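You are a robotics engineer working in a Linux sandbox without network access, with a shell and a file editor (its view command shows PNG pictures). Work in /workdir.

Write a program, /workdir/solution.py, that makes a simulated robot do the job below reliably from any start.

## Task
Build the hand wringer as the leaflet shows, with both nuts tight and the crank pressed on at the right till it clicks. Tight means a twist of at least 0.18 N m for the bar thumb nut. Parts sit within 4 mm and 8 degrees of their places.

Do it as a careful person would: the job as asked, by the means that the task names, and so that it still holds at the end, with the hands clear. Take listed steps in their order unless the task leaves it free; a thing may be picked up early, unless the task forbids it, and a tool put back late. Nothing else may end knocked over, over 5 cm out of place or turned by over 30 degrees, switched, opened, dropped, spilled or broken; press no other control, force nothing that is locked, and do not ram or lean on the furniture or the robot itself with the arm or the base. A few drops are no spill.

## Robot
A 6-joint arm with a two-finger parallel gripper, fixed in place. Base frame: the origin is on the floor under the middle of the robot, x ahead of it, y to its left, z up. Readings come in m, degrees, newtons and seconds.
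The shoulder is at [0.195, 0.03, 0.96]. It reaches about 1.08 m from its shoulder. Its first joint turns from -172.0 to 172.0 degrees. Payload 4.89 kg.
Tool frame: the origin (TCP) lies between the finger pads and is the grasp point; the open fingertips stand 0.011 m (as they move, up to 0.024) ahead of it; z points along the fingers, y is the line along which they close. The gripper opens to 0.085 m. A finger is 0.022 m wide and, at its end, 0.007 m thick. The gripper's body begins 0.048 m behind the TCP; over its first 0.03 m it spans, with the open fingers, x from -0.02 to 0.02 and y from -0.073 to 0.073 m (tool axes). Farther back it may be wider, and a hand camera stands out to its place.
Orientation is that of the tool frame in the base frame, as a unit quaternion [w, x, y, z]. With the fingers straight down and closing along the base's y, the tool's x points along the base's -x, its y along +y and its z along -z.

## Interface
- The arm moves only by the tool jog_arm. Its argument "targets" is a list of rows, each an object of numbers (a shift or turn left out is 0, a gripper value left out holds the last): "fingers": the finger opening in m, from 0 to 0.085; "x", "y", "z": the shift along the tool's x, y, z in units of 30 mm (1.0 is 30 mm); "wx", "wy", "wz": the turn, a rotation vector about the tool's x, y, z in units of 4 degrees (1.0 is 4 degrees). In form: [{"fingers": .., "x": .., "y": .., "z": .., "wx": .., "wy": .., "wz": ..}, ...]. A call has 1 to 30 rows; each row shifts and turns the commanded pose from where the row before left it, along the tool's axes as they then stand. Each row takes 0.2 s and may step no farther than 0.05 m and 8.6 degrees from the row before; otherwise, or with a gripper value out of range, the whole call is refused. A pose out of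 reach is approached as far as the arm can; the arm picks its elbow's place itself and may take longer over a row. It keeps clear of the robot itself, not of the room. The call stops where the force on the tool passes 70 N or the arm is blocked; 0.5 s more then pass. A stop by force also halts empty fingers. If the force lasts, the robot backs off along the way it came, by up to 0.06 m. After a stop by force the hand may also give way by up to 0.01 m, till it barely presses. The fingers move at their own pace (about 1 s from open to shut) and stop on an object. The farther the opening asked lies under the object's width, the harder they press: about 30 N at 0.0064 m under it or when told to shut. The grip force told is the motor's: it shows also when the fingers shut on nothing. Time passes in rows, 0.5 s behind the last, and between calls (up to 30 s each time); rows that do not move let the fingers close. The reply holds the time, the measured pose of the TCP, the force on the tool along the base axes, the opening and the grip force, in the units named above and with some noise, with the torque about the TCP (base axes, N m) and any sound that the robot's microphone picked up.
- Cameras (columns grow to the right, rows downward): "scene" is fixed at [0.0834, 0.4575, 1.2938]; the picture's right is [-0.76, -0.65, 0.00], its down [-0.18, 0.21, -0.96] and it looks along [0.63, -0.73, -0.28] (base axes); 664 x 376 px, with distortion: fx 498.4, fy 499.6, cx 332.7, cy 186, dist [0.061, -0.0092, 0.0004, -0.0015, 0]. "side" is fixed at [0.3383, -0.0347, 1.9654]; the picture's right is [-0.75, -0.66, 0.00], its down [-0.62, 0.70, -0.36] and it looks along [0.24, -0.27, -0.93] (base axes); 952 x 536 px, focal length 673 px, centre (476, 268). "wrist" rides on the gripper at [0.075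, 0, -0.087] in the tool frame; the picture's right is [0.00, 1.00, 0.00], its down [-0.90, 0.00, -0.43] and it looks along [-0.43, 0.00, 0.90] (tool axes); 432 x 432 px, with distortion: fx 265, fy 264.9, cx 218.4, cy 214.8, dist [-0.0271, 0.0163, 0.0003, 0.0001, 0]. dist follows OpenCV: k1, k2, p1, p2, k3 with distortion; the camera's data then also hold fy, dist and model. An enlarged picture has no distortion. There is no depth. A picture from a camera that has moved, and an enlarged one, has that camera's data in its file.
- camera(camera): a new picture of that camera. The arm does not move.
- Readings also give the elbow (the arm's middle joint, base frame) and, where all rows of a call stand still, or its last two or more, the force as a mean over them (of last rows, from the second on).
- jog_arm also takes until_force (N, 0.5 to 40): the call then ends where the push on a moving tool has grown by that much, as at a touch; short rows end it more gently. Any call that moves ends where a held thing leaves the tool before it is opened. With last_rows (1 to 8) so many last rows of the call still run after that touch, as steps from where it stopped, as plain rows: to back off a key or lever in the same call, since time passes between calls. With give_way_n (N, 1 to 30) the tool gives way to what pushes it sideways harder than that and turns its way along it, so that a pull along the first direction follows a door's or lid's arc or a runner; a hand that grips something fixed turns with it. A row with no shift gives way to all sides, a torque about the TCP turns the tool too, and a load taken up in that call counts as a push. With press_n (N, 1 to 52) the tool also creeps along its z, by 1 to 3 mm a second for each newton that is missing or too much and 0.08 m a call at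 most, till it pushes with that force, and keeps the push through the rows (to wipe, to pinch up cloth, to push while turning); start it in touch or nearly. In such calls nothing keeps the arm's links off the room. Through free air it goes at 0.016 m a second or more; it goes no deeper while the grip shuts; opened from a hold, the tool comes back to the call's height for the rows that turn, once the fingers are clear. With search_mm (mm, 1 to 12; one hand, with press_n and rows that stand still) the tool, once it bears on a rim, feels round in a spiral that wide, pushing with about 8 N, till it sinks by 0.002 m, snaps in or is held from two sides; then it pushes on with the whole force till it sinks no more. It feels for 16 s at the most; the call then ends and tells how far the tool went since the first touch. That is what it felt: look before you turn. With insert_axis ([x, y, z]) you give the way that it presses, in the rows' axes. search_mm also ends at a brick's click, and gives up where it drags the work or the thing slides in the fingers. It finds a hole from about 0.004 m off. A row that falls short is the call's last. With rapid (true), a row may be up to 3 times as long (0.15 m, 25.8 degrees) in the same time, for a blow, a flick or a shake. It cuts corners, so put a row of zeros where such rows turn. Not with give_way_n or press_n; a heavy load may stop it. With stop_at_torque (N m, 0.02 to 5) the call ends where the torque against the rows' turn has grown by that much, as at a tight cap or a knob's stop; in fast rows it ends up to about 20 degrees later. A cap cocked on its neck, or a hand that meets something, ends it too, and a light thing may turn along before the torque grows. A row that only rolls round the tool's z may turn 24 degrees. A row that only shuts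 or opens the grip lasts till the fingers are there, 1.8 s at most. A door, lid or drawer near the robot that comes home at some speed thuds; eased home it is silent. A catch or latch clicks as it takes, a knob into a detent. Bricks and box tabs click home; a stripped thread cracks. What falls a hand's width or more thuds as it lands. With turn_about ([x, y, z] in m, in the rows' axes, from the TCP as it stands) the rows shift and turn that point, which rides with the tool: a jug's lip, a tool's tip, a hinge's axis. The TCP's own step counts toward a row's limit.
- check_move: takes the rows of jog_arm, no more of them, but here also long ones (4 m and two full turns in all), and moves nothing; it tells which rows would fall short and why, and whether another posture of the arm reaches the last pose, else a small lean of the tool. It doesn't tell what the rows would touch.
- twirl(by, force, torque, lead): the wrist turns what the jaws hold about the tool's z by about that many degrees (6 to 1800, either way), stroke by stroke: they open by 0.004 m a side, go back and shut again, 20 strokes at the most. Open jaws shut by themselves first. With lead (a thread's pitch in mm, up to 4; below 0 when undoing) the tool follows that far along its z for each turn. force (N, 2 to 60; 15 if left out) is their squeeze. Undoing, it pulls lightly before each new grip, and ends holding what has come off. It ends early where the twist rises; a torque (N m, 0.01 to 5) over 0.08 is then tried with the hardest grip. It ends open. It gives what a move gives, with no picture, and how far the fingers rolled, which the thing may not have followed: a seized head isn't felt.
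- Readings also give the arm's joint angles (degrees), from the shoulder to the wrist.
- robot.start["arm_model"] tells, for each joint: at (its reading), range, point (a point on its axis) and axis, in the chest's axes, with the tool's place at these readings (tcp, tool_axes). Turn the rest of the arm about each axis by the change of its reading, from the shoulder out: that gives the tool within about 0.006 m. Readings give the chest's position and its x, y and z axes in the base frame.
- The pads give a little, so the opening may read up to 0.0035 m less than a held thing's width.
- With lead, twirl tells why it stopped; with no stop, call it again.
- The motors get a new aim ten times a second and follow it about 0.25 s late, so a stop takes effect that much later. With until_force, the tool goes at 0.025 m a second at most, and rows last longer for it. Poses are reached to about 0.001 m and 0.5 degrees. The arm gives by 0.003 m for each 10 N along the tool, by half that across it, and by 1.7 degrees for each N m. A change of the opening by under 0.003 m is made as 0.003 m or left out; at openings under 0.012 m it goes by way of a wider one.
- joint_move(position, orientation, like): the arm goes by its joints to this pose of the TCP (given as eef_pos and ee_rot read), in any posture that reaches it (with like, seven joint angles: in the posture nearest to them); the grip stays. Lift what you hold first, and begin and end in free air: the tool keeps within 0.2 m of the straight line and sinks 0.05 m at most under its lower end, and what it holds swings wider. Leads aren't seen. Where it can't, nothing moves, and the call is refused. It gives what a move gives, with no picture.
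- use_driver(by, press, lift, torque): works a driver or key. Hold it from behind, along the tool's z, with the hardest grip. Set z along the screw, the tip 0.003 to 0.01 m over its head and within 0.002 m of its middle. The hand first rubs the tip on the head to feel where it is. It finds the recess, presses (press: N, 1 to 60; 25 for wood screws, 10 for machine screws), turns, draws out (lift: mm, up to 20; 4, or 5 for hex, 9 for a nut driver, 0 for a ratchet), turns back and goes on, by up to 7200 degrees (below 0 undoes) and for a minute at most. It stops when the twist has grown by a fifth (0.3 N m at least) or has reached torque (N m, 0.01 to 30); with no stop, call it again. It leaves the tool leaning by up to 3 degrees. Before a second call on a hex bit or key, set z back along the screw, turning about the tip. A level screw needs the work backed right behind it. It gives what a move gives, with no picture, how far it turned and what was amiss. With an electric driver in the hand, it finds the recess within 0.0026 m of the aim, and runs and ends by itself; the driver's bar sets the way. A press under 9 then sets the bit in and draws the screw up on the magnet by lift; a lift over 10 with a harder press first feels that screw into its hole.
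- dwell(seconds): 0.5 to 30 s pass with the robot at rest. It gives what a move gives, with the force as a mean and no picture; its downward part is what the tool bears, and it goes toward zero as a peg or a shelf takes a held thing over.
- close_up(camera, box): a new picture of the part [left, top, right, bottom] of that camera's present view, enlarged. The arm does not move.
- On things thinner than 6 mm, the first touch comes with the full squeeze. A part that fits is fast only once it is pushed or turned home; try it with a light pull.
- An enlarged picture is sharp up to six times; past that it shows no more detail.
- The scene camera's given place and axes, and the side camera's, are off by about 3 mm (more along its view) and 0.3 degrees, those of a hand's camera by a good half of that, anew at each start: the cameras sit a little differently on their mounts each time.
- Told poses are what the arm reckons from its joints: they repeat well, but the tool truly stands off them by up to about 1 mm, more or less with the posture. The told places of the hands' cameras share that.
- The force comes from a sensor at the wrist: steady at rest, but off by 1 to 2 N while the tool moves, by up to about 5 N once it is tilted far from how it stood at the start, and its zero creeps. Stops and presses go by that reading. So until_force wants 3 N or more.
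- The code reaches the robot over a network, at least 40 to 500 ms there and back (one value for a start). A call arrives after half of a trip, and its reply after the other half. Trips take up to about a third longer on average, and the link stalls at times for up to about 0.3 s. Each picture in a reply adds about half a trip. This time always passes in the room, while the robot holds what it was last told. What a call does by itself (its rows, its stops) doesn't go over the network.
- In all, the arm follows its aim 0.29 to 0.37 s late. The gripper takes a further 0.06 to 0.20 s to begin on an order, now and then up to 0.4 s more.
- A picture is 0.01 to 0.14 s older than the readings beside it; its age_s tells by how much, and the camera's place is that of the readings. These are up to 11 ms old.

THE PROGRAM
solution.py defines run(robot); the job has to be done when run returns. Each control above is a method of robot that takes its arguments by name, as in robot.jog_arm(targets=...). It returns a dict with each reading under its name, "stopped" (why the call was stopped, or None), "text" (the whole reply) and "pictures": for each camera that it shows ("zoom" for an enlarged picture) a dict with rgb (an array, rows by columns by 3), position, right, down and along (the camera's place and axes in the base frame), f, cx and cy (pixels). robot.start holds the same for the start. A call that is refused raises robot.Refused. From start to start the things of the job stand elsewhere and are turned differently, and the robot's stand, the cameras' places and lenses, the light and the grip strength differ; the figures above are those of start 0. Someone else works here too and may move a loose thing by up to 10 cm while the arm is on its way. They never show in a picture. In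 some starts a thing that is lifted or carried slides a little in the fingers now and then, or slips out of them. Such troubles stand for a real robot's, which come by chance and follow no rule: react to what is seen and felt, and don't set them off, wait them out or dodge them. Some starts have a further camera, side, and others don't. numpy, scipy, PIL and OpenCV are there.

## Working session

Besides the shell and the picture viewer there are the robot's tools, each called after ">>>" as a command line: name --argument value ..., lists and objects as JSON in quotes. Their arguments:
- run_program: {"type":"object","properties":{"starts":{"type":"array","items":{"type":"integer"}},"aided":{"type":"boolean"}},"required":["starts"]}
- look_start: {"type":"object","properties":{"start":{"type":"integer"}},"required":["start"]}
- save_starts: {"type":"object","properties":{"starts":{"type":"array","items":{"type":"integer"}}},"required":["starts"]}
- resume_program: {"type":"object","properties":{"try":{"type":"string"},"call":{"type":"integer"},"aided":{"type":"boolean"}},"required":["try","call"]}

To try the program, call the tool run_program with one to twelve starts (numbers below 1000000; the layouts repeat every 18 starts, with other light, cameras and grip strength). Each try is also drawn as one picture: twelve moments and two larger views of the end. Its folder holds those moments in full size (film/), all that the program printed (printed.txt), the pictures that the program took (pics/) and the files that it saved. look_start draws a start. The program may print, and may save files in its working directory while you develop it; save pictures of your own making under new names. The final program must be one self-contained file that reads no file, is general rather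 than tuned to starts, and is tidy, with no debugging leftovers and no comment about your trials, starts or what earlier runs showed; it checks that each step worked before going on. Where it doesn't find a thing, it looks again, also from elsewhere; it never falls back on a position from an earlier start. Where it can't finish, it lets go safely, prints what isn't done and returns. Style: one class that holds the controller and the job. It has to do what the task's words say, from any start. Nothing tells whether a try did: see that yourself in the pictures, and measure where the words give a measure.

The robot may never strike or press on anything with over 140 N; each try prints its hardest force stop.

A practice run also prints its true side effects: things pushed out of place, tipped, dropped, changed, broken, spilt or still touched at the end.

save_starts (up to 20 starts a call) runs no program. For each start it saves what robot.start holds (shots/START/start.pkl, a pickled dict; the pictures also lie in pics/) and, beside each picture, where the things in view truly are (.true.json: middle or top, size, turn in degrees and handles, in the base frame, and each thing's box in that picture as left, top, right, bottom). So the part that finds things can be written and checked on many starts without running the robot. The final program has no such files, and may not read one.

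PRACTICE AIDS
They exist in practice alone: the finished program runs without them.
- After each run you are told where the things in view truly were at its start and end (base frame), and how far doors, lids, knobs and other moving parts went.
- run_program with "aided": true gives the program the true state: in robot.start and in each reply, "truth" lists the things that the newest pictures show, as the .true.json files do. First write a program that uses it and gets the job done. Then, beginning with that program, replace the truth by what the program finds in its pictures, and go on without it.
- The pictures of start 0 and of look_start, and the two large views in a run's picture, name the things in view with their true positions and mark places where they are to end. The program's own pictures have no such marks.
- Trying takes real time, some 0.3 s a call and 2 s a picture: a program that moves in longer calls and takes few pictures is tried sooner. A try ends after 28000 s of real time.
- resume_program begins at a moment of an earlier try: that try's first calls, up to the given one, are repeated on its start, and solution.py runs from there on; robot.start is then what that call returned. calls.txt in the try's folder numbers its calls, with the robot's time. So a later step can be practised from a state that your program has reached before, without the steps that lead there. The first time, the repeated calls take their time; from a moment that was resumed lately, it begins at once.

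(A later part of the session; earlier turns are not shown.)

```bash
cd /workdir/dev; cat geo.py parts.py kit.py
```

```text
from functools import lru_cache
from itertools import product
from types import SimpleNamespace

import cv2
import numpy as np
from scipy.spatial import ConvexHull
from scipy.spatial.transform import Rotation

X, Y, Z = np.eye(3)


# ---------------------------------------------------------------- poses (4 x 4, millimetres)

def unit(v):
    return v / np.maximum(np.linalg.norm(v, axis=-1, keepdims=True), 1e-12)


def pose(place=(0, 0, 0), axes=np.eye(3)):
    T = np.eye(4)
    T[:3, :3], T[:3, 3] = axes, place
    return T


def shift(x=0.0, y=0.0, z=0.0):
    return pose((x, y, z))


def turn(axis, degrees):
    return pose(axes=Rotation.from_rotvec(unit(np.asarray(axis, float)) * np.radians(degrees)).as_matrix())


def inv(T):
    return pose(-T[:3, :3].T @ T[:3, 3], T[:3, :3].T)


def apply(T, points):
    return np.asarray(points, float) @ T[:3, :3].T + T[:3, 3]


def small(step):
    """The pose of a shift (mm) and a rotation vector (rad)."""
    return pose(step[:3], Rotation.from_rotvec(step[3:]).as_matrix())


def between(A, B):
    """The shift and rotation vector, in A's axes, that lead from A to B."""
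    D = inv(A) @ B
    return np.r_[D[:3, 3], Rotation.from_matrix(D[:3, :3]).as_rotvec()]


def apart(A, B):
    """Distance (mm) and angle (degrees) between two poses."""
    step = between(A, B)
    return np.linalg.norm(step[:3]), np.degrees(np.linalg.norm(step[3:]))


# ---------------------------------------------------------------- shapes made of convex pieces

def piece(points, paint, bevel=0.0):
    points = np.asarray(points, float)
    hull = ConvexHull(points)
    faces = hull.equations
    same = np.abs(faces[:, None] - faces[None]).max(axis=2) < 1e-6
    first = same.argmax(axis=1)
    edges = []
    for i, others in enumerate(hull.neighbors):
        for k, j in enumerate(others):
            if i < j and first[i] != first[j]:
                a, b = points[np.delete(hull.simplices[i], k)]
                edges.append((a, b, faces[i, :3], faces[j, :3]))
    return SimpleNamespace(corners=points[hull.vertices], planes=faces[np.unique(first)],
                           edges=np.array(edges), paint=paint, bevel=bevel)


def box(xs, ys, zs, paint, bevel=0.0):
    return piece([(x, y, z) for x in xs for y in ys for z in zs], paint, bevel)


def prism(outline, ys, paint, bevel=0.0):
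    """An outline of (x, z) points drawn out along y."""
    return piece([(x, y, z) for x, z in outline for y in ys], paint, bevel)


def lathe(profile, paint, at=np.eye(4), sides=24, bevel=0.0):
    """A convex profile of (radius, z) points turned about the z axis of a pose."""
    angles = np.arange(sides) * 2 * np.pi / sides
    points = [(r * np.cos(a), r * np.sin(a), z) for r, z in profile for a in angles]
    return piece(apply(at, points), paint, bevel)


def shape(pieces):
    corners = np.vstack([p.corners for p in pieces])
    counts = [len(p.planes) for p in pieces]
    edges = np.vstack([p.edges for p in pieces])
    dots = np.vstack([np.linspace(a, b, int(min(np.linalg.norm(b - a) / 3, 60)) + 2) for a, b in edges[:, :2]])
    return SimpleNamespace(
        pieces=pieces, hull=corners[ConvexHull(corners).vertices],
        dots=dots[np.unique(np.round(dots / 1.5), axis=0, return_index=True)[1]],
        low=corners.min(axis=0), high=corners.max(axis=0),
        centre=(corners.min(axis=0) + corners.max(axis=0)) / 2,
        radius=np.linalg.norm(np.ptp(corners, axis=0)) / 2,
        planes=np.vstack([p.planes for p in pieces]), starts=np.cumsum([0] + counts[:-1]),
        edges=edges, owner=np.concatenate([np.full(len(p.edges), i) for i, p in enumerate(pieces)]),
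        bevel=np.array([p.bevel for p in pieces]), paints=np.array([p.paint for p in pieces]))


def distance(solid, points):
    """A lower bound of each point's distance from a solid; negative inside."""
    heights = points @ solid.planes[:, :3].T + solid.planes[:, 3]
    return np.maximum.reduceat(heights, solid.starts, axis=1).min(axis=1)


def gap(one, A, other, B, enough=15.0):
    """The gap between two placed solids, told up to `enough`."""
    if np.linalg.norm(apply(A, one.centre) - apply(B, other.centre)) > one.radius + other.radius + enough:
        return enough
    least = enough
    for source, target, T in ((one, other, inv(B) @ A), (other, one, inv(A) @ B)):
        points = apply(T, source.dots)
        points = points[((points > target.low - least) & (points < target.high + least)).all(axis=1)]
        if len(points):
            least = min(least, distance(target, points).min())
    return least


def cast(solid, eye, rays):
    """How far each ray runs before it enters the solid, and through which piece and face normal."""
    slope = rays @ solid.planes[:, :3].T
    slope[np.abs(slope) < 1e-9] = 1e-9
    reach = -(solid.planes[:, :3] @ eye + solid.planes[:, 3]) / slope
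    inward = np.where(slope < 0, reach, -np.inf)
    enter = np.maximum.reduceat(inward, solid.starts, axis=1)
    leave = np.minimum.reduceat(np.where(slope > 0, reach, np.inf), solid.starts, axis=1)
    enter[(enter > leave) | (enter < 0)] = np.inf
    depth = enter.min(axis=1)
    return depth, enter.argmin(axis=1), solid.planes[(inward == depth[:, None]).argmax(axis=1), :3]


def project(view, points):
    """Pixels of points given in the camera's axes."""
    return points[..., :2] / np.maximum(points[..., 2:], 1e-6) * view.f + view.centre


def outline(solid, T, view, hiders=(), spacing=5.0):
    """Points on the edges that a view shows of a solid. All poses are in the camera's axes."""
    eye = inv(T)[:3, 3]
    a, b, n1, n2 = solid.edges.transpose(1, 0, 2)
    front1, front2 = ((eye - a) * n1).sum(axis=1) > 0, ((eye - a) * n2).sum(axis=1) > 0
    bend = (n1 * n2).sum(axis=1)
    rim = front1 != front2
    keep = np.flatnonzero(rim | (front1 & front2 & (bend < 0.83)))
    lengths = np.linalg.norm(project(view, apply(T, a[keep])) - project(view, apply(T, b[keep])), axis=1)
    counts = np.clip(np.floor(lengths / spacing + 0.6), 0, 200).astype(int)
    edge = np.repeat(keep, counts)
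    share = (np.arange(len(edge)) - np.repeat(np.cumsum(counts) - counts, counts) + 0.5) / np.repeat(counts, counts)
    sharp = a[edge] + (b - a)[edge] * share[:, None]
    along, mean = unit(b - a)[edge], (n1 + n2)[edge]
    across = unit(np.cross(along, sharp - eye))
    across *= np.where((across * mean).sum(axis=1) < 0, -1, 1)[:, None]
    bevel = solid.bevel[solid.owner[edge]][:, None]
    points = sharp - bevel * mean / (1 + bend[edge, None]) + bevel * np.where(rim[edge, None], across, unit(mean))
    pixels = project(view, apply(T, points))
    seen = (pixels > 4).all(axis=1) & (pixels < view.size - 5).all(axis=1)
    depth = np.linalg.norm(sharp - eye, axis=1)
    side = across * (1.5 * depth / view.f)[:, None]
    index = np.flatnonzero(seen)
    inner, outer = (cast(solid, eye, unit(sharp[index] + s * side[index] - eye)) for s in (-1, 1))
    own = solid.owner[edge[index]]
    covered = cast(solid, eye, unit(sharp[index] - eye))[0] < depth[index] - 0.3
    flush = (np.isfinite(outer[0]) & ((inner[2] * outer[2]).sum(axis=1) > 0.98)
             & (solid.paints[inner[1]] == solid.paints[outer[1]])
             & (np.abs(np.minimum(inner[0], 1e5) - outer[0]) < 4.0))
    seen[index] = ~covered & ~flush & (inner[1] == own)
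    free = np.zeros(len(edge), bool)
    free[index] = ~np.isfinite(outer[0])
    for other, place in hiders:
        index = np.flatnonzero(seen)
        into = inv(place) @ T
        start = apply(into, eye)
        for s in (-2, 2):
            reach = cast(other, start, unit(apply(into, sharp[index] + s * side[index]) - start))[0]
            seen[index[reach < depth[index] + 0.5]] = False
    normals = unit(project(view, apply(T, points + 0.01 * across)) - pixels)
    tangents = unit(project(view, apply(T, points + 0.01 * along)) - pixels)
    normals = unit(normals - tangents * (normals * tangents).sum(axis=1, keepdims=True))
    soft = ~rim[edge] & (bevel[:, 0] > 0)
    return SimpleNamespace(points=points[seen], pixels=pixels[seen], normals=normals[seen], free=free[seen],
                           weight=np.where(soft, 0.35, 1.0)[seen], paint=solid.paints[solid.owner[edge]][seen],
                           edge=edge[seen], share=share[seen])


def edge_offsets(view, line, reach):
    """For each outline point: up to three colour steps across it, as (offset in px, strength)."""
    steps = np.arange(-reach - 2, reach + 3)
    tangents = line.normals[:, ::-1] * (1, -1)
    profile = 0
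    for side in (-1.5, 0, 1.5):
        at = (line.pixels + side * tangents)[:, None] + steps[:, None] * line.normals[:, None]
        at = at.astype(np.float32)
        profile = profile + cv2.remap(view.tone, at[..., 0], at[..., 1], cv2.INTER_LINEAR,
                                      borderMode=cv2.BORDER_REPLICATE) / 3
    rise = np.linalg.norm(profile[:, 2:] - profile[:, :-2], axis=2)
    left, mid, right = rise[:, :-2], rise[:, 1:-1], rise[:, 2:]
    peaks = np.where((mid > left) & (mid >= right), mid, 0)
    best = np.argsort(-peaks, axis=1)[:, :3]
    left, mid, right, peaks = (np.take_along_axis(v, best, axis=1) for v in (left, mid, right, peaks))
    fine = np.clip(0.5 * (left - right) / np.minimum(left - 2 * mid + right, -1e-6), -0.5, 0.5)
    return best - reach + fine, peaks


def make_view(picture):
    rgb = np.ascontiguousarray(picture['rgb'])
    axes = Rotation.from_matrix(np.c_[picture['right'], picture['down'], picture['along']]).as_matrix()
    smooth = cv2.GaussianBlur(rgb.astype(np.float32), (0, 0), 0.8)
    return SimpleNamespace(rgb=rgb, smooth=smooth, tone=np.sqrt(smooth + 4), f=picture['f'],
                           centre=np.array([picture['cx'], picture['cy']]) - 0.5, size=np.array(rgb.shape[1::-1]),
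                           told=pose(1000 * np.asarray(picture['position']), axes))


# ---------------------------------------------------------------- the kit, in the axes of the built wringer:
# x from front to back, y along the rollers to the left, z up from the work board

ALONG_Y = turn(X, -90)
SIDES = (1, -1)


def frame_shape():
    pieces = [box((-58, 58), (-110, 110), (3, 15), 'green', 2.0)]
    for s in SIDES:
        ys = (83 * s, 97 * s)
        pieces.append(box((41 * s, 45 * s), (-60, 60), (14, 18.5), 'green', 0.8))
        pieces.append(prism([(-52, 15), (52, 15), (33, 49.6), (-33, 49.6)], ys, 'green'))
        for t in SIDES:
            post = [(13 * t, 49.6), (33 * t, 49.6), (33 * t, 155), (15.5 * t, 155), (13 * t, 152)]
            pieces.append(prism(post, ys, 'green', 0.5))
        pieces.append(lathe([(3, 155), (3, 175.6), (2.3, 176.4)], 'steel', shift(-23 * s, 90 * s), 16))
    return shape(pieces)


def pan_shape():
    pieces = [box((-37.5, 37.5), (-79.5, 79.5), (0, 2.2), 'steel')]
    for s in SIDES:
        pieces.append(box((37.5 * s, 39.9 * s), (-78, 78), (0, 18), 'steel', 1.1))
        pieces.append(box((-36, 36), (79.5 * s, 81.9 * s), (0, 18), 'steel', 1.1))
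        for t in SIDES:
            corner = [(37.5, 78), (39.9, 78), (38.8, 80.8), (36, 81.9), (36, 79.5)]
            pieces.append(piece([(x * s, y * t, z) for x, y in corner for z in (0, 17.7)], 'steel', 0.3))
    return shape(pieces)


def bearing_shape():
    pieces = [box((-12.5, 12.5), (-7.6, 7.6), (0, 13.8), 'wood')]
    for s in SIDES:
        pieces.append(box((-17.4, 17.4), (7.6 * s, 11.6 * s), (0, 13.7), 'wood', 0.6))
        wall = [(6.4 * s, 13.8), (12.5 * s, 13.8), (12.5 * s, 26.8), (9 * s, 26.8), (6.4 * s, 21.8)]
        pieces.append(prism(wall, (-11.55, 11.55), 'wood', 0.3))
    return shape(pieces)


def pressure_block_shape():
    return shape([box((-12.5, 12.5), (-7.6, 7.6), (0, 21.9), 'black'),
                  lathe([(7.5, 21.9), (8.55, 28), (7.55, 33.9)], 'yellow', sides=20)]
                 + [box((-17.4, 17.4), (7.6 * s, 11.6 * s), (0, 21.9), 'black', 0.7) for s in SIDES])


def drive_roller_shape():
    return shape([lathe([(19, -77), (19, 77)], 'cream', ALONG_Y, 40),
                  lathe([(6, 77), (6, 103.6)], 'steel', ALONG_Y, 20),
                  lathe([(6, -109.5), (6, -77)], 'steel', ALONG_Y, 20),
                  lathe([(4.8, -127.8), (4.8, -109.5)], 'steel', ALONG_Y, 20)])


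def pressure_roller_shape():
    return shape([lathe([(19, -77), (19, 77)], 'red', ALONG_Y, 40)]
                 + [lathe([(6, 77 * s), (6, 83 * s)], 'steel', ALONG_Y, 12) for s in SIDES]
                 + [lathe([(12.4, 82.8 * s), (12.4, 98.8 * s)], 'brass', ALONG_Y, 28, 0.6) for s in SIDES])


def bar_shape():
    return shape([box((-31, 31), (-102, 102), (0, 10), 'green'), box((-8, 8), (-60, 60), (7, 25.6), 'green', 1.8)]
                 + [lathe([(3.7, -0.02), (3.7, 10.02)], 'hole', shift(-23 * s, 90 * s), 16) for s in SIDES])


def nut_shape():
    return shape([lathe([(13, -3.2), (13, 6.8)], 'brass', sides=32), lathe([(7, -6.8), (7, -3.2)], 'brass', bevel=0.5),
                  lathe([(3.3, -6.82), (3.3, 6.82)], 'hole')])


def crank_shape():
    """The bore opens towards +y at the origin, and the arm hangs down."""
    return shape([lathe([(12, -21), (12, 0)], 'red', ALONG_Y, 28, 0.8),
                  box((-7, 7), (-8.2, -0.1), (-55, -10), 'red', 1.2),
                  lathe([(4.9, -8.2), (7.6, -16), (9, -42), (5.9, -50)], 'wood', shift(z=-48) @ ALONG_Y, 16),
                  lathe([(5, -1), (5, 0.02)], 'hole', ALONG_Y, 20)])


def fingertip(opening):
    """How far the fingertips stand ahead of the TCP."""
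    return np.sqrt(57.5 ** 2 - (opening / 2 - 5.7) ** 2) - 33.2


def strut(a, b, radius, half_width):
    """A link of the gripper between two (y, z) points."""
    ring = radius * np.array([(np.cos(t), np.sin(t)) for t in np.arange(8) * np.pi / 4 + 0.1])
    return [(x, y, z) for y, z in np.vstack([a + ring, b + ring]) for x in (-half_width, half_width)]


@lru_cache(maxsize=None)
def hand_shape(opening):
    """The gripper with its camera and the arm's last joint, in the tool's axes."""
    half, tip = opening / 2, fingertip(opening)
    knuckle, heel = np.array([half + 7.5, tip - 44.5]), np.array([half + 25.5, tip - 51])
    swing = np.radians(46) * (1 - opening / 85)
    elbow = np.array([30.6, -83.5]) + 37.3 * np.array([np.cos(swing - 0.12), np.sin(swing - 0.12)])
    finger = [[(x, y, z) for x in (-11, 11) for y in (half, half + 7.3) for z in (tip - 37.5, tip)],
              [(x, half + y, tip + z) for x in (-8, 8) for y, z in ((7, -1), (11, -2), (14, -8), (15, -40), (7, -40))],
              strut(knuckle, heel, 6.5, 14), strut(knuckle, np.array([13.2, -77.5]), 6.5, 19.5),
              strut(heel, elbow, 6.5, 14), strut(elbow, np.array([30.6, -83.5]), 6.5, 10)]
    pieces = [piece(np.array(points) * (1, s, 1), 'hand') for points in finger for s in SIDES]
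    palm = [(x, y * s, z) for x in (-18, 18) for s in SIDES for y, z in ((14, -50), (22, -60), (42, -84), (38, -100))]
    return shape(pieces + [piece(palm, 'hand'), lathe([(38, -92), (38, -150)], 'hand', sides=12),
                           lathe([(42, -150), (42, -300)], 'hand', sides=12),
                           box((-56, -36), (-12, 12), (-112, -72), 'hand'),
                           prism([(36, -125), (36, -103), (61, -83), (88, -70), (103, -101), (75, -116)], (-18, 18), 'housing')])


BENCH = -12.0
BOARD = box((-215, 95), (-430, 370), (BENCH, 0), 'board')
LEAFLET = prism([(102, BENCH), (253, 255), (298, BENCH)], (-32, 392), 'leaflet')
GROUND = shape([BOARD, box((-250, 500), (-1100, 900), (-60, BENCH), 'bench')])
ROOM = shape([LEAFLET, box((235, 500), (-1100, 900), (BENCH, 260), 'stock'),
              box((215, 500), (-1100, 900), (490, 900), 'shelf'), box((330, 500), (-1100, 900), (0, 900), 'wall')])
WORK_AREA = shape([box((-252, 235), (-660, 520), (-40, 60), 'air')])
FRAME = frame_shape()


# ---------------------------------------------------------------- how the parts are held and where they go

def patch(xs, ys, zs):
    return np.array(list(product(*(np.linspace(a, b, int((b - a) / 1.5) + 1) for a, b in (xs, ys, zs)))))


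def pinches(closing, width, contact, middle, depths, offsets, angles, seats=True, cost=0.0):
    """Tool poses, in a part's axes, that bring the pads onto its contact points; the poorer the hold, the dearer."""
    grips = []
    for angle, side, depth, offset in product(angles, SIDES, depths, offsets):
        axes = turn(closing, angle)[:3, :3] @ np.c_[np.cross(Z, side * closing), side * closing, -Z]
        tip = middle + axes @ (offset, 0, depth)
        x, _, z = ((contact - tip) @ axes).T
        hold = np.sqrt(np.clip((11 - np.abs(x)) / 5, 0, 1) * np.clip(-z / 7, 0, 1) * (z > -37)).sum()
        grips.append(SimpleNamespace(pose=pose(tip - fingertip(width) * axes[:, 2], axes), width=width, hold=hold,
                                     cost=cost + 0.03 * abs(offset) + 0.01 * depth,
                                     seats=seats(angle, offset) if callable(seats) else seats))
    firmest = max(grip.hold for grip in grips)
    for grip in grips:
        grip.cost -= np.log(grip.hold / firmest + 1e-9)
    return [grip for grip in grips if grip.hold > 0.15 * firmest]


def block_grips(height, flange, depths):
    """By the flanges' faces, as the block goes into its slot, or by the flanges' ends, to turn it over."""
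    every, offsets = range(0, 360, 15), range(-8, 9, 4)
    faces = np.vstack([patch((-17, 17), (0, 0), (0, flange))]
                      + [patch((x, x + 5), (0, 0), (flange, height)) for x in (-12, 7) if height > flange])
    ends = np.vstack([patch((0, 0), (y, y + 3), (0, flange)) for y in (-11, 8)])
    return (pinches(Y, 23.2, faces, height / 2 * Z, depths, offsets, every,
                    lambda angle, offset: min(angle, 360 - angle) <= 45 and abs(offset) <= 4)
            + pinches(X, 34.8, ends, flange / 2 * Z, range(-6, 11, 2), offsets, every, False, 0.3))


def long_grips(width, heights, reach, depths, angles):
    offsets = [0] + [side * offset for offset in range(12, reach + 1, 11) for side in SIDES]
    return pinches(X, width, patch((0, 0), (-reach - 14, reach + 14), heights), np.mean(heights) * Z,
                   depths, offsets, angles)


def nut_grips():
    return pinches(Y, 25.5, patch((0, 0), (0, 0), (-3, 6.5)), 0 * Z, np.arange(-2, 9), np.arange(-6, 7, 1.5),
                   range(0, 360, 15), lambda angle, offset: angle == 0 and offset == 0)


def crank_grips():
    """By the hub, to press it on, or by the handle, to stand it on its back."""
    return (pinches(X, 24, patch((0, 0), (-21, 0), (0, 0)), -10.5 * Y, range(0, 11, 2), range(-6, 7, 3),
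                    range(0, 360, 5))
            + [SimpleNamespace(**dict(vars(grip), pose=shift(0, -36, -48) @ turn(Y, 90) @ grip.pose)) for grip in
               pinches(X, 17.6, patch((0, 0), (-10, 8), (0, 0)), 0 * Z, range(0, 11, 2), range(-6, 7, 3),
                       range(0, 360, 15), False)])


def spins(axis, degrees):
    return [turn(axis, angle) for angle in degrees]


def kind(solid, paints, count, rests, grips, alike=(np.eye(4),), axle=None, ready=Z):
    """A kind of part: the paints to find it by, its number in the kit, how it can lie (side up, degrees of yaw),
    its grips, the turns that leave it alike, the axis that it is round about, and the side up it is taken from."""
    return SimpleNamespace(solid=solid, paints=paints, count=count, rests=rests, grips=grips, alike=alike,
                           axle=axle, ready=ready)


BLOCK_RESTS = (Z, 180), (-Z, 180), (X, 360), (Y, 360)
END_FOR_END = spins(Z, (0, 180))
ROLLER_GRIPS = long_grips(38, (0, 0), 34, (7, 9), (0, 15, -15, 30, -30))
KINDS = {
    'pressure roller': kind(pressure_roller_shape(), ['red'], 1, [(Z, 180)], ROLLER_GRIPS, END_FOR_END, Y),
    'drive roller': kind(drive_roller_shape(), ['cream'], 1, [(Z, 360)], ROLLER_GRIPS, axle=Y),
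    'top bar': kind(bar_shape(), ['green'], 1, [(Z, 180)],
                    long_grips(16, (11, 24), 45, (-4, -2, 0, 2, 5), (0, 15, -15, 30, -30, 40, -40)), END_FOR_END),
    'drip pan': kind(pan_shape(), ['steel'], 1, [(Z, 180)],
                     long_grips(80, (1, 17), 56, (-3, -1, 1, 3), (0, 10, -10, 15, -15, 20, -20)), END_FOR_END),
    'crank': kind(crank_shape(), ['red'], 1, [(X, 360), (-X, 360), (-Y, 360), ((0, 1, -0.6), 360)], crank_grips(),
                  ready=-Y),
    'pressure block': kind(pressure_block_shape(), ['yellow', 'black'], 2, BLOCK_RESTS,
                           block_grips(21.9, 21.9, range(-3, 10, 2)), END_FOR_END),
    'bearing block': kind(bearing_shape(), ['wood'], 2, BLOCK_RESTS, block_grips(26.8, 13.7, range(-3, 12, 2)),
                          END_FOR_END),
    'thumb nut': kind(nut_shape(), ['brass'], 2, [(Z, 1), (-Z, 1), (X, 360)], nut_grips(),
                      spins(Z, range(0, 360, 30)), Z)}
SHAPES = {name: KINDS[name].solid for name in KINDS}
CRADLES = shape([box((-24, 24), (y - 7, y + 7), (-23, -3), 'wood') for y in (-55, 55)])


def step(name, kind, seat, entry, stand_off, way=Z, drop=0, tilt=0):
    """A step of the leaflet: the part's seat in the frame, how far out of it the part first meets its guide and is
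    lined up, the way out, how far it may slide down by itself, and how it is tilted to pass between the posts."""
    return SimpleNamespace(name=name, kind=kind, seat=seat, entry=entry, stand_off=stand_off, way=way, drop=drop,
                           tilt=tilt)


HANDS = ('left', 1), ('right', -1)
STEPS = ([step('drip pan', 'drip pan', shift(z=15), 98, 178, tilt=24)]
         + [step(f'{hand} bearing block', 'bearing block', shift(0, 90 * s, 49.6), 105.4, 112, drop=24)
            for hand, s in HANDS]
         + [step('drive roller', 'drive roller', shift(z=69.5), 26, 100),
            step('pressure roller', 'pressure roller', shift(z=107.5), 60, 68)]
         + [step(f'{hand} pressure block', 'pressure block', shift(0, 90 * s, 119.9), 35, 42) for hand, s in HANDS]
         + [step('top bar', 'top bar', shift(z=155), 21.4, 30)]
         + [step(f'{hand} thumb nut', 'thumb nut', shift(-23 * s, 90 * s, 171.8), 11.4, 34) for hand, s in HANDS]
         + [step('crank', 'crank', shift(0, -109.5, 69.5), 18.3, 30, -Y)])
NUDGES = (0, 0), (0, 0.7), (0, -0.7), (0.9, 0), (-0.9, 0), (0, 1.5), (0, -1.5), (1, 1), (-1, -1), (1, -1), (-1, 1)
```

```bash
cd /workdir/dev; cat vision.py
```

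```text
# ---------------------------------------------------------------- finding shapes in pictures

# Each paint from shade to highlight as log(red / green), log(blue / green) and log(green), all relative
# to the work board's colour, and how widely it scatters.
PAINTS = {'board': (0.016, [(0.02, -0.04, -0.8), (0.0, -0.01, -0.3), (0.0, 0.01, 0.3)]),
          'bench': (0.02, [(-0.06, 0.07, -0.7), (-0.085, 0.105, 0.0), (-0.09, 0.115, 0.4)]),
          'cream': (0.018, [(0.0, -0.11, -0.5), (0.0, -0.055, 0.1), (0.0, -0.035, 0.45)]),
          'steel': (0.025, [(-0.04, 0.05, -0.65), (-0.08, 0.15, -0.4), (-0.1, 0.168, 0.5)]),
          'black': (0.06, [(0.0, 0.02, -2.6), (-0.01, 0.05, -1.4), (-0.04, 0.11, -0.75)]),
          'green': (0.08, [(-0.3, -0.1, -1.7), (-0.55, -0.13, -0.9), (-0.27, -0.01, -0.2)]),
          'red': (0.09, [(0.7, -0.15, -1.7), (0.74, -0.07, -0.8), (0.5, 0.0, -0.3)]),
          'wood': (0.05, [(0.33, -0.45, -1.5), (0.23, -0.34, -0.4), (0.16, -0.1, -0.1)]),
          'brass': (0.06, [(0.22, -0.72, -0.8), (0.1, -0.52, 0.25), (0.0, -0.27, 0.48)]),
          'yellow': (0.1, [(0.12, -1.08, -1.0), (0.1, -1.05, -0.1), (0.07, -0.8, 0.25)])}


def paint_maps(view, board_colour):
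    """For each paint a map from -1 (surely not) to 1 (surely so), at half the picture's size if it is enlarged."""
    view.shrink = 1 if view.f < 600 else 2
    small_picture = cv2.resize(view.smooth, tuple(view.size // view.shrink), interpolation=cv2.INTER_AREA)
    r, g, b = np.moveaxis(np.log((small_picture + 6) / (np.float32(board_colour) + 6)), 2, 0)
    metric = np.float32([1, 1, 0.15])
    colours = np.stack([r - g, b - g, g], axis=2) * metric
    fits = []
    for scatter, nodes in PAINTS.values():
        nodes = np.float32(nodes) * metric
        nearest = np.inf
        for a, b in zip(nodes, nodes[1:]):
            off = colours - a
            off -= np.clip(off @ (b - a) / ((b - a) @ (b - a)), 0, 1)[..., None] * (b - a)
            nearest = np.minimum(nearest, np.einsum('ijk,ijk->ij', off, off))
        fits.append(-4 * np.log1p(nearest / np.float32(6 * scatter ** 2)) - np.float32(1.5 * np.log(scatter)))
    second, best = np.sort(fits + [np.full_like(g, -1.5)], axis=0)[-2:]
    view.paints = {name: np.clip((fit - np.where(fit == best, second, best)) / 2 + 0.2, -1, 1)
                   for name, fit in zip(PAINTS, fits)}


def silhouette(solid, T, view, size, corner=(0, 0), scale=1.0):
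    """A picture of which piece covers each pixel (-1: none), for a pose in the camera's axes."""
    picture = np.full(size, -1, np.int16)
    placed = [apply(T, p.corners) for p in solid.pieces]
    for i in np.argsort([-np.linalg.norm(points.mean(axis=0)) for points in placed]):
        points = placed[i][placed[i][:, 2] > 8]
        if solid.paints[i] not in ('hole', 'housing') and len(points) > 2:
            pixels = (project(view, points) + 0.5 - corner) * scale - 0.5
            cv2.fillConvexPoly(picture, cv2.convexHull(np.int32(np.round(pixels * 16))), int(i), shift=4)
    return picture


def knowing(view, solids):
    """The view with known solids taken out of its evidence: their colours prove nothing, and they may hide things."""
    paints = dict(view.paints)
    for solid, T in solids:
        covered = silhouette(solid, inv(view.eye) @ T, view, paints['board'].shape, scale=1 / view.shrink) >= 0
        covered = cv2.dilate(np.uint8(covered), np.ones((5, 5), np.uint8)) > 0
        own = set(solid.paints) | ({'black', 'steel'} if 'hand' in solid.paints else set())
        for name in paints if covered.any() else ():
            paints[name] = np.where(covered, np.maximum(paints[name], 0) * np.float32(name not in own), paints[name])
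    return SimpleNamespace(**dict(vars(view), paints=paints, hiders=view.hiders + list(solids)))


def colour_matcher(solid, views, middle, shifts):
    """A function that slides an orientation over places round `middle`: best pose, its score, share in sight."""
    paints = sorted(set(solid.paints) - {'hole'})
    cell = max(1.0, solid.radius / 40)
    patches = []
    for view in views:
        into = inv(view.eye)
        seen = apply(into, middle)
        scale = np.linalg.norm(seen) / view.f / cell * (seen[2] / np.linalg.norm(seen)) ** 2
        moves = (project(view, apply(into, middle + shifts)) - project(view, seen)) * scale
        half, play = int(1.25 * solid.radius / cell) + 6, int(np.abs(moves).max()) + 2
        corner = project(view, seen) - half / scale
        k = scale * view.shrink
        warp = np.c_[k * np.eye(2), play - corner * scale + k / 2 - 0.5]
        maps = [cv2.GaussianBlur(view.paints[paint], (0, 0), max(0.3, 0.4 / k)) for paint in paints]
        maps.append(np.max(maps + [0 * maps[0]], axis=0))
        patch = cv2.warpAffine(np.dstack(maps), warp, (2 * (half + play),) * 2)
        patches.append((view, into, patch, 2 * half, corner, scale, np.float32(moves + play)))
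    channel = np.array([paints.index(p) if p in paints else -1 for p in solid.paints] + [-1])

    def match(axes):
        T = pose(middle - axes @ solid.centre, axes)
        total, area = 0, 1e-6
        for view, into, patch, size, corner, scale, moves in patches:
            drawn = channel[silhouette(solid, into @ T, view, (size, size), corner, scale)]
            body = np.float32(drawn >= 0)
            template = np.dstack([np.float32(drawn == i) for i in range(len(paints))]
                                 + [0.7 * (body - cv2.dilate(body, np.ones((7, 7), np.uint8)))])
            scores = cv2.matchTemplate(patch, template, cv2.TM_CCORR)
            total = total + cv2.remap(scores, moves[None, :, 0], moves[None, :, 1], cv2.INTER_LINEAR)[0]
            area += body.sum()
        best = np.argmax(total)
        return SimpleNamespace(pose=pose(shifts[best]) @ T, score=total[best] * cell ** 2, colour=total[best] / area)
    return match


def grid(span, step, heights=(0,)):
    line = np.arange(-(span // step), span // step + 1) * step
    return np.array(list(product(line, line, heights)), float)


def differ(solid, A, B):
    """How far a solid at one pose sticks out of itself at another: nothing for a symmetry."""
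    return max(distance(solid, apply(T, solid.hull)).max() for T in (inv(A) @ B, inv(B) @ A))


def best_distinct(solid, fits, count, spread):
    kept = []
    for fit in sorted(fits, key=lambda f: -f.score):
        if all(differ(solid, fit.pose, other.pose) > spread for other in kept):
            kept.append(fit)
            if len(kept) == count:
                break
    return kept


def upright(up):
    """A turn that brings a direction to the top."""
    up = unit(np.asarray(up, float))
    return turn(np.cross(up, Z) if abs(up[2]) < 0.999 else X, np.degrees(np.arccos(up[2])))


def edge_terms(solid, T, view, eye, reach):
    """The picture's edges near a solid's outline: offsets (mm), their weights, and how a move changes them."""
    into = inv(eye)
    line = outline(solid, into @ T, view, [(other, into @ place) for other, place in view.hiders])
    seen = apply(into @ T, line.points)
    per_pixel = seen[:, 2] / view.f
    if len(seen) < 3:
        return None
    offsets, strength = edge_offsets(view, line, int(np.clip(reach / per_pixel.mean(), 2, 40)) + 1)
    agree = np.ones_like(strength)
    for paint in set(line.paint[line.free]) & set(PAINTS):
        rows = line.free & (line.paint == paint)
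        sides = []
        for side in (-3.5, 3.5):
            at = line.pixels[rows, None] + (offsets[rows] + side)[..., None] * line.normals[rows, None]
            at = np.float32((at + 0.5) / view.shrink - 0.5)
            sides.append(cv2.remap(view.paints[paint], at[..., 0], at[..., 1], cv2.INTER_LINEAR))
        agree[rows] = 0.3 + 0.7 * np.clip(sides[0] - sides[1], 0, 2)
    slope = np.c_[line.normals, -(line.normals * seen[:, :2]).sum(axis=1) / seen[:, 2]]
    own = slope @ (into @ T)[:3, :3]
    return (offsets * per_pixel[:, None], np.clip((strength - 0.1) / 0.5, 0, 1) * agree, line.weight, per_pixel,
            np.c_[own, np.cross(line.points - solid.centre, own)], -np.c_[slope, np.cross(seen, slope)])


def refine(solid, T, views, reaches, slack=(8, 8, 8, 25, 25, 25), view_slack=(0.3, 0.08), mount_slack=(0, 0)):
    """Moves a pose till the solid's edges lie on the pictures' edges.

    The slacks tell how far (mm, degrees) the pose, each view's eye and the camera's mount may well be off.
    """
    start, middle = T, pose(solid.centre)
    spread = np.r_[slack, np.repeat(np.r_[mount_slack, view_slack * len(views)], 3)].reshape(-1, 2, 3)
    spread = (spread * np.array([[1], [np.radians(1)]])).ravel() + 1e-7
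    moved = np.zeros((2 + len(views), 6))
    for reach in reaches:
        terms = []
        for i, view in enumerate(views):
            term = edge_terms(solid, T, view, view.eye @ small(moved[1]) @ small(moved[2 + i]), reach)
            if term:
                slopes = np.zeros((len(term[0]),) + moved.shape)
                slopes[:, 0], slopes[:, 1], slopes[:, 2 + i] = term[4], term[5], term[5]
                terms.append(term[:4] + (slopes.reshape(len(slopes), -1),))
        if not terms:
            return SimpleNamespace(pose=start, mount=np.eye(4), edges=0.0, count=0)
        offsets, weights, trust, per_pixel, slopes = map(np.concatenate, zip(*terms))
        step = np.zeros(moved.size)
        for share in (0.7, 0.5, 0.4, 0.3, 0.3):
            width = np.maximum(share * reach, 0.6 * per_pixel)[:, None]
            near = weights / (1 + ((offsets - (slopes @ step)[:, None]) / width) ** 2) ** 2
            pick = np.arange(len(near)), near.argmax(axis=1)
            weight = near[pick] * trust / (3 * width[:, 0]) ** 2
            step = np.linalg.solve(slopes.T @ (slopes * weight[:, None]) + np.diag(spread ** -2.0),
                                   slopes.T @ (weight * offsets[pick]) - moved.ravel() / spread ** 2)
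        T = T @ middle @ small(step[:6]) @ inv(middle)
        moved += step.reshape(moved.shape)
        moved[0] = between(start @ middle, T @ middle)
    miss = (offsets - (slopes @ step)[:, None]) / np.maximum(0.35, 1.3 * per_pixel)[:, None]
    hits = (np.minimum(weights * 2, 1) / (1 + miss ** 4)).max(axis=1)
    return SimpleNamespace(pose=T, mount=small(moved[1]), edges=hits @ trust / trust.sum(), count=trust.sum())


def rough_fit(solid, rests, views, point, span, heights=(0,)):
    """The likeliest poses of a solid that rests near a point of the ground."""
    fits = []
    for up, turns in rests:
        base = upright(up)
        depth = apply(base, solid.centre)[2] - apply(base, solid.hull)[:, 2].min()
        match = colour_matcher(solid, views, point + depth * Z,
                               grid(span, max(1.5, solid.radius / 40), heights))
        step = 20 if solid.radius < 50 else 7.5
        fits += [match((turn(Z, yaw) @ base)[:3, :3]) for yaw in np.arange(0, turns, step)]
    return best_distinct(solid, fits, 6, 2.5)


def fine_fit(solid, views, fits):
    """Tilts and turns rough poses for the best colours, then takes the one whose edges also fit best."""
    middle = apply(fits[0].pose, solid.centre)
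    match = colour_matcher(solid, views, middle, grid(7.5, 1.5, np.arange(-4, 5) * 1.5))
    fits = resting = sorted((match(fit.pose[:3, :3]) for fit in fits), key=lambda f: -f.score)
    for angle in (22, 14, 8) if solid.radius < 50 else (10, 5, 2.5):
        tries = [match((turn(axis * sign, angle) @ fit.pose)[:3, :3]) for fit in fits if fit.score > 0.5 * fits[0].score
                 for axis in (X, Y, Z, X + Y, X - Y) for sign in SIDES]
        fits = best_distinct(solid, fits + tries, 5, 3.5) or fits
    results = []
    for fit in fits + [fit for fit in resting[:3] if all(fit is not other for other in fits)]:
        if fit is fits[0] or fit.score > 0.75 * fits[0].score:
            result = refine(solid, fit.pose, views, (4, 3, 2, 1.3, 0.8))
            tint = colour_matcher(solid, views, apply(result.pose, solid.centre), grid(0, 1))(result.pose[:3, :3])
            results.append(result)
            result.colour = tint.colour
            result.score = tint.score / abs(fits[0].score) + (result.edges - 0.3) * result.count / (results[0].count + 1)
    global LAST; LAST=results  #DEV
    return max(results, key=lambda r: r.score)


def blobs(view, paint, level, least_area):
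    """Where the patches of a paint lie, taken to be at a level, if they cover at least an area (mm^2)."""
    mask = cv2.morphologyEx(np.uint8(view.paints[paint] > 0.3), cv2.MORPH_OPEN, np.ones((2, 2), np.uint8))
    _, _, stats, middles = cv2.connectedComponentsWithStats(mask)
    points = []
    for area, middle in zip(stats[1:, 4], middles[1:]):
        ray = view.eye[:3, :3] @ np.r_[((middle + 0.5) * view.shrink - 0.5 - view.centre) / view.f, 1]
        depth = (level - view.eye[2, 3]) / min(ray[2], -1e-3)
        if ray[2] < -0.3 and area * (view.shrink * depth / view.f) ** 2 > least_area:
            points.append(view.eye[:3, 3] + depth * ray)
    return points


def shows(view, point):
    """Whether a point lies within a view with nothing known in front of it."""
    seen = apply(inv(view.eye), point)
    pixel = project(view, seen)
    return (seen[2] > 30 and (pixel > 5).all() and (pixel < view.size - 5).all()
            and all(cast(solid, apply(inv(T), view.eye[:3, 3]), unit(point - view.eye[:3, 3])[None] @ T[:3, :3])[0][0]
                    > np.linalg.norm(seen) - 5 for solid, T in view.hiders))


def scattered(points, spacing):
    """The points thinned out to a spacing."""
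    kept = []
    for point in points:
        if all(np.linalg.norm(point - other) > spacing for other in kept):
            kept.append(point)
    return kept
```

```bash
cd /workdir/dev; cat arm.py spy.py build.sh
```

```text
DOWN = pose(axes=np.diag([-1.0, 1.0, -1.0]))
OPEN = 85
APPROACH = 45.0
TIP_GAP = 1.4
WORK_LEVEL = 890.0
ROW_UNITS = np.array([1 / 30] * 3 + [np.degrees(1) / 4] * 3)


def facing_down(yaw=0.0, lean=0.0):
    """The tool's axes with the fingers down, leaning by some degrees the way the hand camera looks."""
    return turn(Z, yaw) @ turn(Y, -lean) @ DOWN


def lifted(T, height):
    return shift(z=height) @ T


def blend(A, B, step=40.0, angle=8.0, extra_roll=0.0):
    """Evenly spaced poses after A up to B: the tool's z swings the short way while the tool rolls about it."""
    axis = np.cross(A[:3, 2], B[:3, 2])
    swing = unit(axis) * np.arctan2(np.linalg.norm(axis), A[:3, 2] @ B[:3, 2])
    roll = between(pose(axes=Rotation.from_rotvec(swing).as_matrix()) @ A, B)[5] + np.radians(extra_roll)
    way = B[:3, 3] - A[:3, 3]
    count = max(1, int(np.ceil(max(np.linalg.norm(way) / step,
                                   np.degrees(np.hypot(np.linalg.norm(swing), roll)) / angle))))
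    return [pose(A[:3, 3] + way * t, Rotation.from_rotvec(swing * t).as_matrix() @ A[:3, :3]
                 @ Rotation.from_rotvec(Z * roll * t).as_matrix()) for t in np.arange(1, count + 1) / count]


class Unfinished(Exception):
    """The job can't be taken further."""


class Wringer:
    """Controls the arm and builds the hand wringer."""

    def __init__(self, robot):
        self.robot = robot
        self.reading = robot.start
        self.aim = self.tool
        first = make_view(robot.start['pictures']['wrist'])
        self.lens = SimpleNamespace(f=first.f, centre=first.centre, size=first.size)
        self.mounts = [inv(self.tool) @ first.told]
        self.mount = self.mounts[0]
        self.camera_error = np.eye(4)
        self.arm = self.read_arm()
        self.frame = None
        self.built = []
        self.loose = []
        self.held = None
        self.board_colour = np.array([155.0, 146.0, 126.0])
        self.mistakes = []
        self.seatings = {}

    # ------------------------------------------------------------ readings and kinematics

    @property
    def tool(self):
        w, x, y, z = self.reading['ee_rot']
        return pose(1000 * np.array(self.reading['eef_pos']), Rotation.from_quat([x, y, z, w]).as_matrix())

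    @property
    def opening(self):
        return 1000 * self.reading['opening']

    @property
    def force(self):
        return np.array(self.reading['ft_force'])

    @property
    def camera(self):
        """The hand camera's true pose in the tool."""
        return self.mount @ self.camera_error

    def read_arm(self):
        model = self.robot.start['arm_model']
        point, side = 1000 * np.array(model['point']), np.array(model['axis'][1])
        flat = point - np.outer(point @ side, side)
        return SimpleNamespace(
            base=point[0] + 1000 * np.array(self.robot.start['chest position']),
            upper=np.linalg.norm(flat[3] - flat[1]), fore=np.linalg.norm(flat[4] - flat[3]),
            offset=(point[5] - point[0]) @ side,
            link=abs((point[6] - point[5]) @ np.array(model['axis'][5])),
            hand=abs((1000 * np.array(model['tcp']) - point[5]) @ np.array(model['axis'][6])),
            roll_limit=model['range'][6][1] - 4)

    def posture(self, T):
        """The last joint's angle and the wrist's joints for a tool pose; None if it is out of reach."""
        arm, x, z = self.arm, T[:3, 0], T[:3, 2]
        wrist = T[:3, 3] - arm.hand * z - arm.base
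        radius = np.hypot(wrist[0], wrist[1])
        if radius < arm.offset + 70:
            return None
        heading = np.arctan2(wrist[1], wrist[0]) - np.arcsin(arm.offset / radius)
        side = np.array([-np.sin(heading), np.cos(heading), 0])
        link = unit(np.cross(z, side))
        inner = wrist - arm.link * link
        span = np.linalg.norm(inner - arm.offset * side)
        roll = np.degrees(np.arctan2(np.cross(-link, x) @ z, -link @ x))
        if not 170 < span < arm.upper + arm.fore - 4 or abs(z @ side) > 0.9 or abs(roll) > arm.roll_limit:
            return None
        end = inner - arm.offset * side
        along = (span ** 2 + arm.upper ** 2 - arm.fore ** 2) / (2 * span)
        elbow = unit(end) * along + np.cross(unit(end), side) * np.sqrt(max(arm.upper ** 2 - along ** 2, 0))
        joints = [wrist, (wrist + inner) / 2, inner, (inner + end) / 2, *np.linspace(end, elbow, 6)]
        return SimpleNamespace(roll=roll, spare=arm.upper + arm.fore - span, joints=arm.base + np.array(joints))

    # ------------------------------------------------------------ free space

    def obstacles(self, skip=None):
        fixed = [(FRAME, self.frame)] + [(SHAPES[part.kind], part.pose) for part in self.built if part is not skip]
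        return fixed + [(thing.solid, thing.pose) for thing in self.loose if thing is not skip]

    def clearance(self, T, opening, load=None, skip=None, ground=True):
        """The least gap round the hand at a tool pose, and round a load (solid, pose in the tool) in it."""
        posture = self.posture(T)
        if posture is None:
            return -np.inf
        if self.frame is None:
            return np.inf
        hand = hand_shape(round(opening))
        joints = apply(inv(self.frame), posture.joints)
        least = min(distance(ROOM, joints).min() - 60, distance(GROUND, joints).min() - 90,
                    distance(FRAME, joints).min() - 75)
        for solid, place in [(hand, T)] + ([(load[0], T @ load[1])] if load else []):
            least = min(least, distance(ROOM, apply(inv(self.frame) @ place, solid.dots[::2])).min(),
                        *(gap(solid, place, *other) for other in self.obstacles(skip)))
            if ground:
                least = min(least, self.height(solid, place))
        return least

    def height(self, solid, place):
        """How far a solid stands above the board and the bench."""
        points = apply(inv(self.frame) @ place, solid.dots)
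        return distance(GROUND, points[points[:, 2] < points[:, 2].min() + 14]).min()

    @property
    def load(self):
        return (SHAPES[self.held.kind], self.held.pose) if self.held else None

    def trace(self, corners):
        """Poses along straight legs, rolling the way the last joint allows; None if some are out of reach."""
        path = [corners[0]]
        for corner in corners[1:]:
            for extra_roll in (0, 360, -360):
                leg = blend(path[-1], corner, extra_roll=extra_roll)
                postures = [self.posture(T) for T in leg]
                if all(postures) and np.abs(np.diff([p.roll for p in postures] + [postures[-1].roll])).max() < 60:
                    before = self.posture(path[-1])
                    if before is None or abs(before.roll - postures[0].roll) < 60:
                        path += leg
                        break
            else:
                return None
        return path[1:]

    def raised(self, T, level):
        """The pose above T at a level, drawn towards the robot as far as its reach asks."""
        above = lifted(T, max(0.0, level - T[2, 3]))
        inward = unit((self.arm.base - T[:3, 3]) * (1, 1, 0))
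        for pull in range(0, 300, 20):
            if self.posture(pose(inward * pull) @ above):
                return pose(inward * pull) @ above
        return above

    def route(self, goal, opening):
        """A clear path from the present aim to a goal: as low and direct as the room allows."""
        start = self.aim
        ends = [self.clearance(T, opening, self.load) for T in (start, goal)]
        floor = self.frame[2, 3] if self.frame is not None else start[2, 3] - 250
        options = [[start, goal]]
        for level in floor + np.array([90, 160, 230, 270, 320]):
            up, over = self.raised(start, level), self.raised(goal, level)
            options += [[start, over, goal], [start, up, goal], [start, up, over, goal]]
        if self.frame is not None:
            for level in (230, 300):
                up, over = self.raised(start, floor + level), self.raised(goal, floor + level)
                front = apply(self.frame, (-130, -60, level))
                options.append([start, up, pose(front, up[:3, :3]), pose(front, over[:3, :3]), over, goal])
        for corners in options:
            corners = [T for i, T in enumerate(corners) if i == 0 or sum(apart(corners[i - 1], T)) > 0.01]
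            path = self.trace(corners) if len(corners) > 1 else [goal]
            if path and all(self.clearance(T, opening, self.load) >= self.margin(T, (start, goal), ends)
                            for A, B in zip([start] + path, path) for T in blend(A, B, 14, 4.1)):
                return path
        return None

    @staticmethod
    def margin(T, ends, gaps):
        """The gap asked of a path: 12 mm, and less close to an end that has less itself."""
        return min([12.0] + [max(g, -5) - 1 + 0.1 * np.linalg.norm(T[:3, 3] - E[:3, 3]) for E, g in zip(ends, gaps)])

    # ------------------------------------------------------------ moving

    def jog(self, path, fingers=None, **options):
        """Runs the tool through poses; tells whether it got to the last."""
        options = {name: value for name, value in options.items() if value is not None}
        for first in range(0, len(path), 30):
            poses = path[first:first + 30]
            rows = [dict(zip(('x', 'y', 'z', 'wx', 'wy', 'wz'), map(float, between(A, B) * ROW_UNITS)))
                    for A, B in zip([self.aim] + poses, poses)]
            if fingers is not None:
                rows[0]['fingers'] = float(fingers) / 1000
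            self.reading = self.robot.jog_arm(targets=rows, **options)
            off, askew = apart(self.tool, poses[-1])
            if self.reading['stopped'] or off > 15 or askew > 5 or 'fell short' in self.reading['text']:
                if not self.reading['stopped']: log('JOG FAIL', round(off), round(askew), self.reading['text'])  #DEV
                self.aim = self.tool
                return False
            self.aim = poses[-1]
        return True

    def line(self, goal, step=40.0, **options):
        return self.jog(blend(self.aim, goal, step), **options)

    def fingers(self, opening):
        self.jog([self.aim], fingers=np.clip(opening, 0, OPEN))

    def travel(self, goal, opening=None):
        """Goes to a pose through free air."""
        path = self.route(goal, max(self.opening, opening or 0))
        if path is None: log('NO ROUTE', show(inv(self.frame) @ self.aim), show(inv(self.frame) @ goal), [round(self.clearance(T, max(self.opening, opening or 0), self.load), 1) for T in (self.aim, goal)])  #DEV
        if path is None or not self.jog(path + [goal], fingers=opening):
            return False
        off, askew = apart(self.tool, goal)
        if off > 1.5 or askew > 0.8:
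            self.aim = self.tool
        return True

    # ------------------------------------------------------------ taking pictures

    def window(self, tool, point, size):
        """The middle and half width (px) of a place in the hand camera's picture."""
        seen = apply(inv(tool @ self.camera), point)
        return project(self.lens, seen), self.lens.f * size / 2 / max(seen[2], 1.0)

    def snap(self, point=None, size=None, corners=None):
        """An enlarged picture of a place or between corners, or the whole picture without its distortion."""
        width = self.lens.size.min()
        middle, half = self.window(self.tool, point, size) if size else (self.lens.size / 2, width / 2)
        half = np.clip(half, width / 12, width / 2)
        middle = np.clip(middle, half, self.lens.size - half)
        corners = [int(round(c)) for c in corners or np.r_[middle - half, middle + half]]
        view = make_view(self.robot.close_up(camera='wrist', box=corners)['pictures']['zoom'])
        self.mounts.append(inv(self.tool) @ view.told)
        self.mount = self.mounts[0] @ small(np.mean([between(self.mounts[0], M) for M in self.mounts], axis=0))
        view.tool, view.opening = view.told @ inv(self.mount), self.opening
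        view.eye = view.told @ self.camera_error
        return view

    def stations(self, point, size, count, skip=None):
        """Tool poses that show a place from well spread directions, past the fingers and the frame."""
        radial = np.degrees(np.arctan2(*(point - self.arm.base)[1::-1]))
        found = []
        for slant, azimuth in [(0, radial)] + list(product((22, 36, 48), radial + np.arange(-180, 180, 36))):
            back = apply(turn(Z, azimuth) @ turn(Y, -slant), Z)
            if self.hidden(point, back, min(size, 40) / 3, skip):
                continue
            for reach, lean, yaw in product((330, 260) if size < 150 else (350, 400), (0, 15, -15, 30),
                                            (radial, azimuth)):
                axes = facing_down(yaw, lean)
                T = pose(point + back * reach - apply(axes, self.camera[:3, 3]), axes[:3, :3])
                (u, v), half = self.window(T, point, size)
                if (half < u < self.lens.size[0] - half and half < v < 0.62 * self.lens.size[1] - 0.45 * half
                        and self.clearance(T, OPEN) >= 14):
                    found.append((back, T, 0.004 * slant + 0.002 * apart(facing_down(radial), axes)[1]))
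                    break
        chosen = []
        while found and len(chosen) < count:
            spread = [min([np.arccos(np.clip(back @ other, -1, 1)) for other, _ in chosen] + [0.8]) - cost
                      for back, _, cost in found]
            chosen.append(found.pop(int(np.argmax(spread)))[:2])
        return [T for _, T in chosen]

    def hidden(self, point, back, radius, skip=None):
        """Whether the frame, its parts or the room stand between a place and a camera in some direction."""
        blockers = [(ROOM, self.frame), (FRAME, self.frame)] + [(SHAPES[p.kind], p.pose) for p in self.built
                                                                if p is not skip]
        eye = point + 330 * back
        rays = point + radius * np.array([0 * Z, X, -X, Y, -Y]) - eye
        return any((cast(solid, apply(inv(T), eye), unit(rays) @ T[:3, :3])[0] < 330 - 2 * radius).any()
                   for solid, T in blockers)


import pickle, time, base64, zlib
CALLS=[0]; SHOT=[0]
def log(*a):
    with open('log.txt','a') as f: print(f'[{CALLS[0]}]',*[x.replace('\n',' | ') if isinstance(x,str) else x for x in a],file=f)
def show(T):
    b=between(np.eye(4),T); return '('+' '.join(f'{v:.1f}' for v in b[:3])+' / '+' '.join(f'{v:.1f}' for v in np.degrees(b[3:]))+')'
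def keep_views(name,views,items):
    for v in views:
        SHOT[0]+=1
        d={k:getattr(v,k) for k in ('rgb','f','centre','size','told','tool','opening','eye')}
        nm={id(s):k for k,s in SHAPES.items()}; nm[id(FRAME)]='frame'; nm[id(CRADLES)]='cradles'
        d['items']=[(nm[id(s)],T) for s,T in items]; d['others']=[(nm[id(s)],T) for s,T in v.hiders if id(s) in nm]; d['board']=W[0].board_colour
        pickle.dump(d,open(f'v{CALLS[0]:03d}_{SHOT[0]}_{name.replace(" ","_")}.pkl','wb'))
W=[None]; STATE=None
def checkpoint(w,step):
    d={k:getattr(w,k) for k in ('frame','built','camera_error','board_colour','mount','aim','arm','lens')}
    d['loose']=[{k:v for k,v in vars(t).items() if k!='solid'} for t in w.loose]
    pickle.dump(d,open(f'state{CALLS[0]}.pkl','wb')); log('=====',step.name,w.reading['time_s'])
def restore(w):
    W[0]=w
    if STATE:
        d=pickle.loads(zlib.decompress(base64.b64decode(STATE)))
        d['loose']=[SimpleNamespace(solid=SHAPES[t['kind']] if t['kind'] else CRADLES,**t) for t in d['loose']]
        vars(w).update(d); w.mounts=[w.mount]*20
class Spy:
    def __init__(s,r):
        s.r=r; s.start=dict(r.start)
        if STATE:
            s.start=dict(pickle.loads(zlib.decompress(base64.b64decode(START)))); s.start['pictures']={'wrist':r.camera(camera='wrist')['pictures']['wrist']}
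            CALLS[0]=AT+2
            rep=r.dwell(seconds=0.5); s.start.update({k:v for k,v in rep.items() if k!='pictures'})
    def __getattr__(s,n):
        def f(**kw):
            rep=getattr(s.r,n)(**kw); CALLS[0]+=1
            t=rep['text']
            if (rep.get('stopped') and 'until_force' not in kw) or 'sound' in t.lower() or 'heard' in t.lower(): log('!!',n,t[:600])
            return rep
        return f
#!/bin/bash
# build.sh [final | dev | resume RUN_DIR CALL]
cd /workdir/dev
if [ "$1" = final ]; then cat geo.py parts.py kit.py vision.py arm.py job.py | grep -v '#DEV' > ../solution.py
else cat geo.py parts.py kit.py vision.py arm.py job.py spy.py > ../solution.py; fi
if [ "$1" = resume ]; then python - "$2" "$3" >> ../solution.py <<'P'
import sys,pickle,zlib,base64
enc=lambda b: repr(base64.b64encode(zlib.compress(b)).decode())
print('AT=',sys.argv[2])
print('STATE=',enc(open(f'/workdir/runs/{sys.argv[1]}/state{sys.argv[2]}.pkl','rb').read()))
s=pickle.load(open('/workdir/shots/0/start.pkl','rb'))
print('START=',enc(pickle.dumps({k:s[k] for k in('arm_model','chest position')})))
P
fi
python -c "import time;t=time.time();exec(open('/workdir/solution.py').read());print('ok',round(time.time()-t,1),{k:len(v.grips) for k,v in KINDS.items()})"
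```

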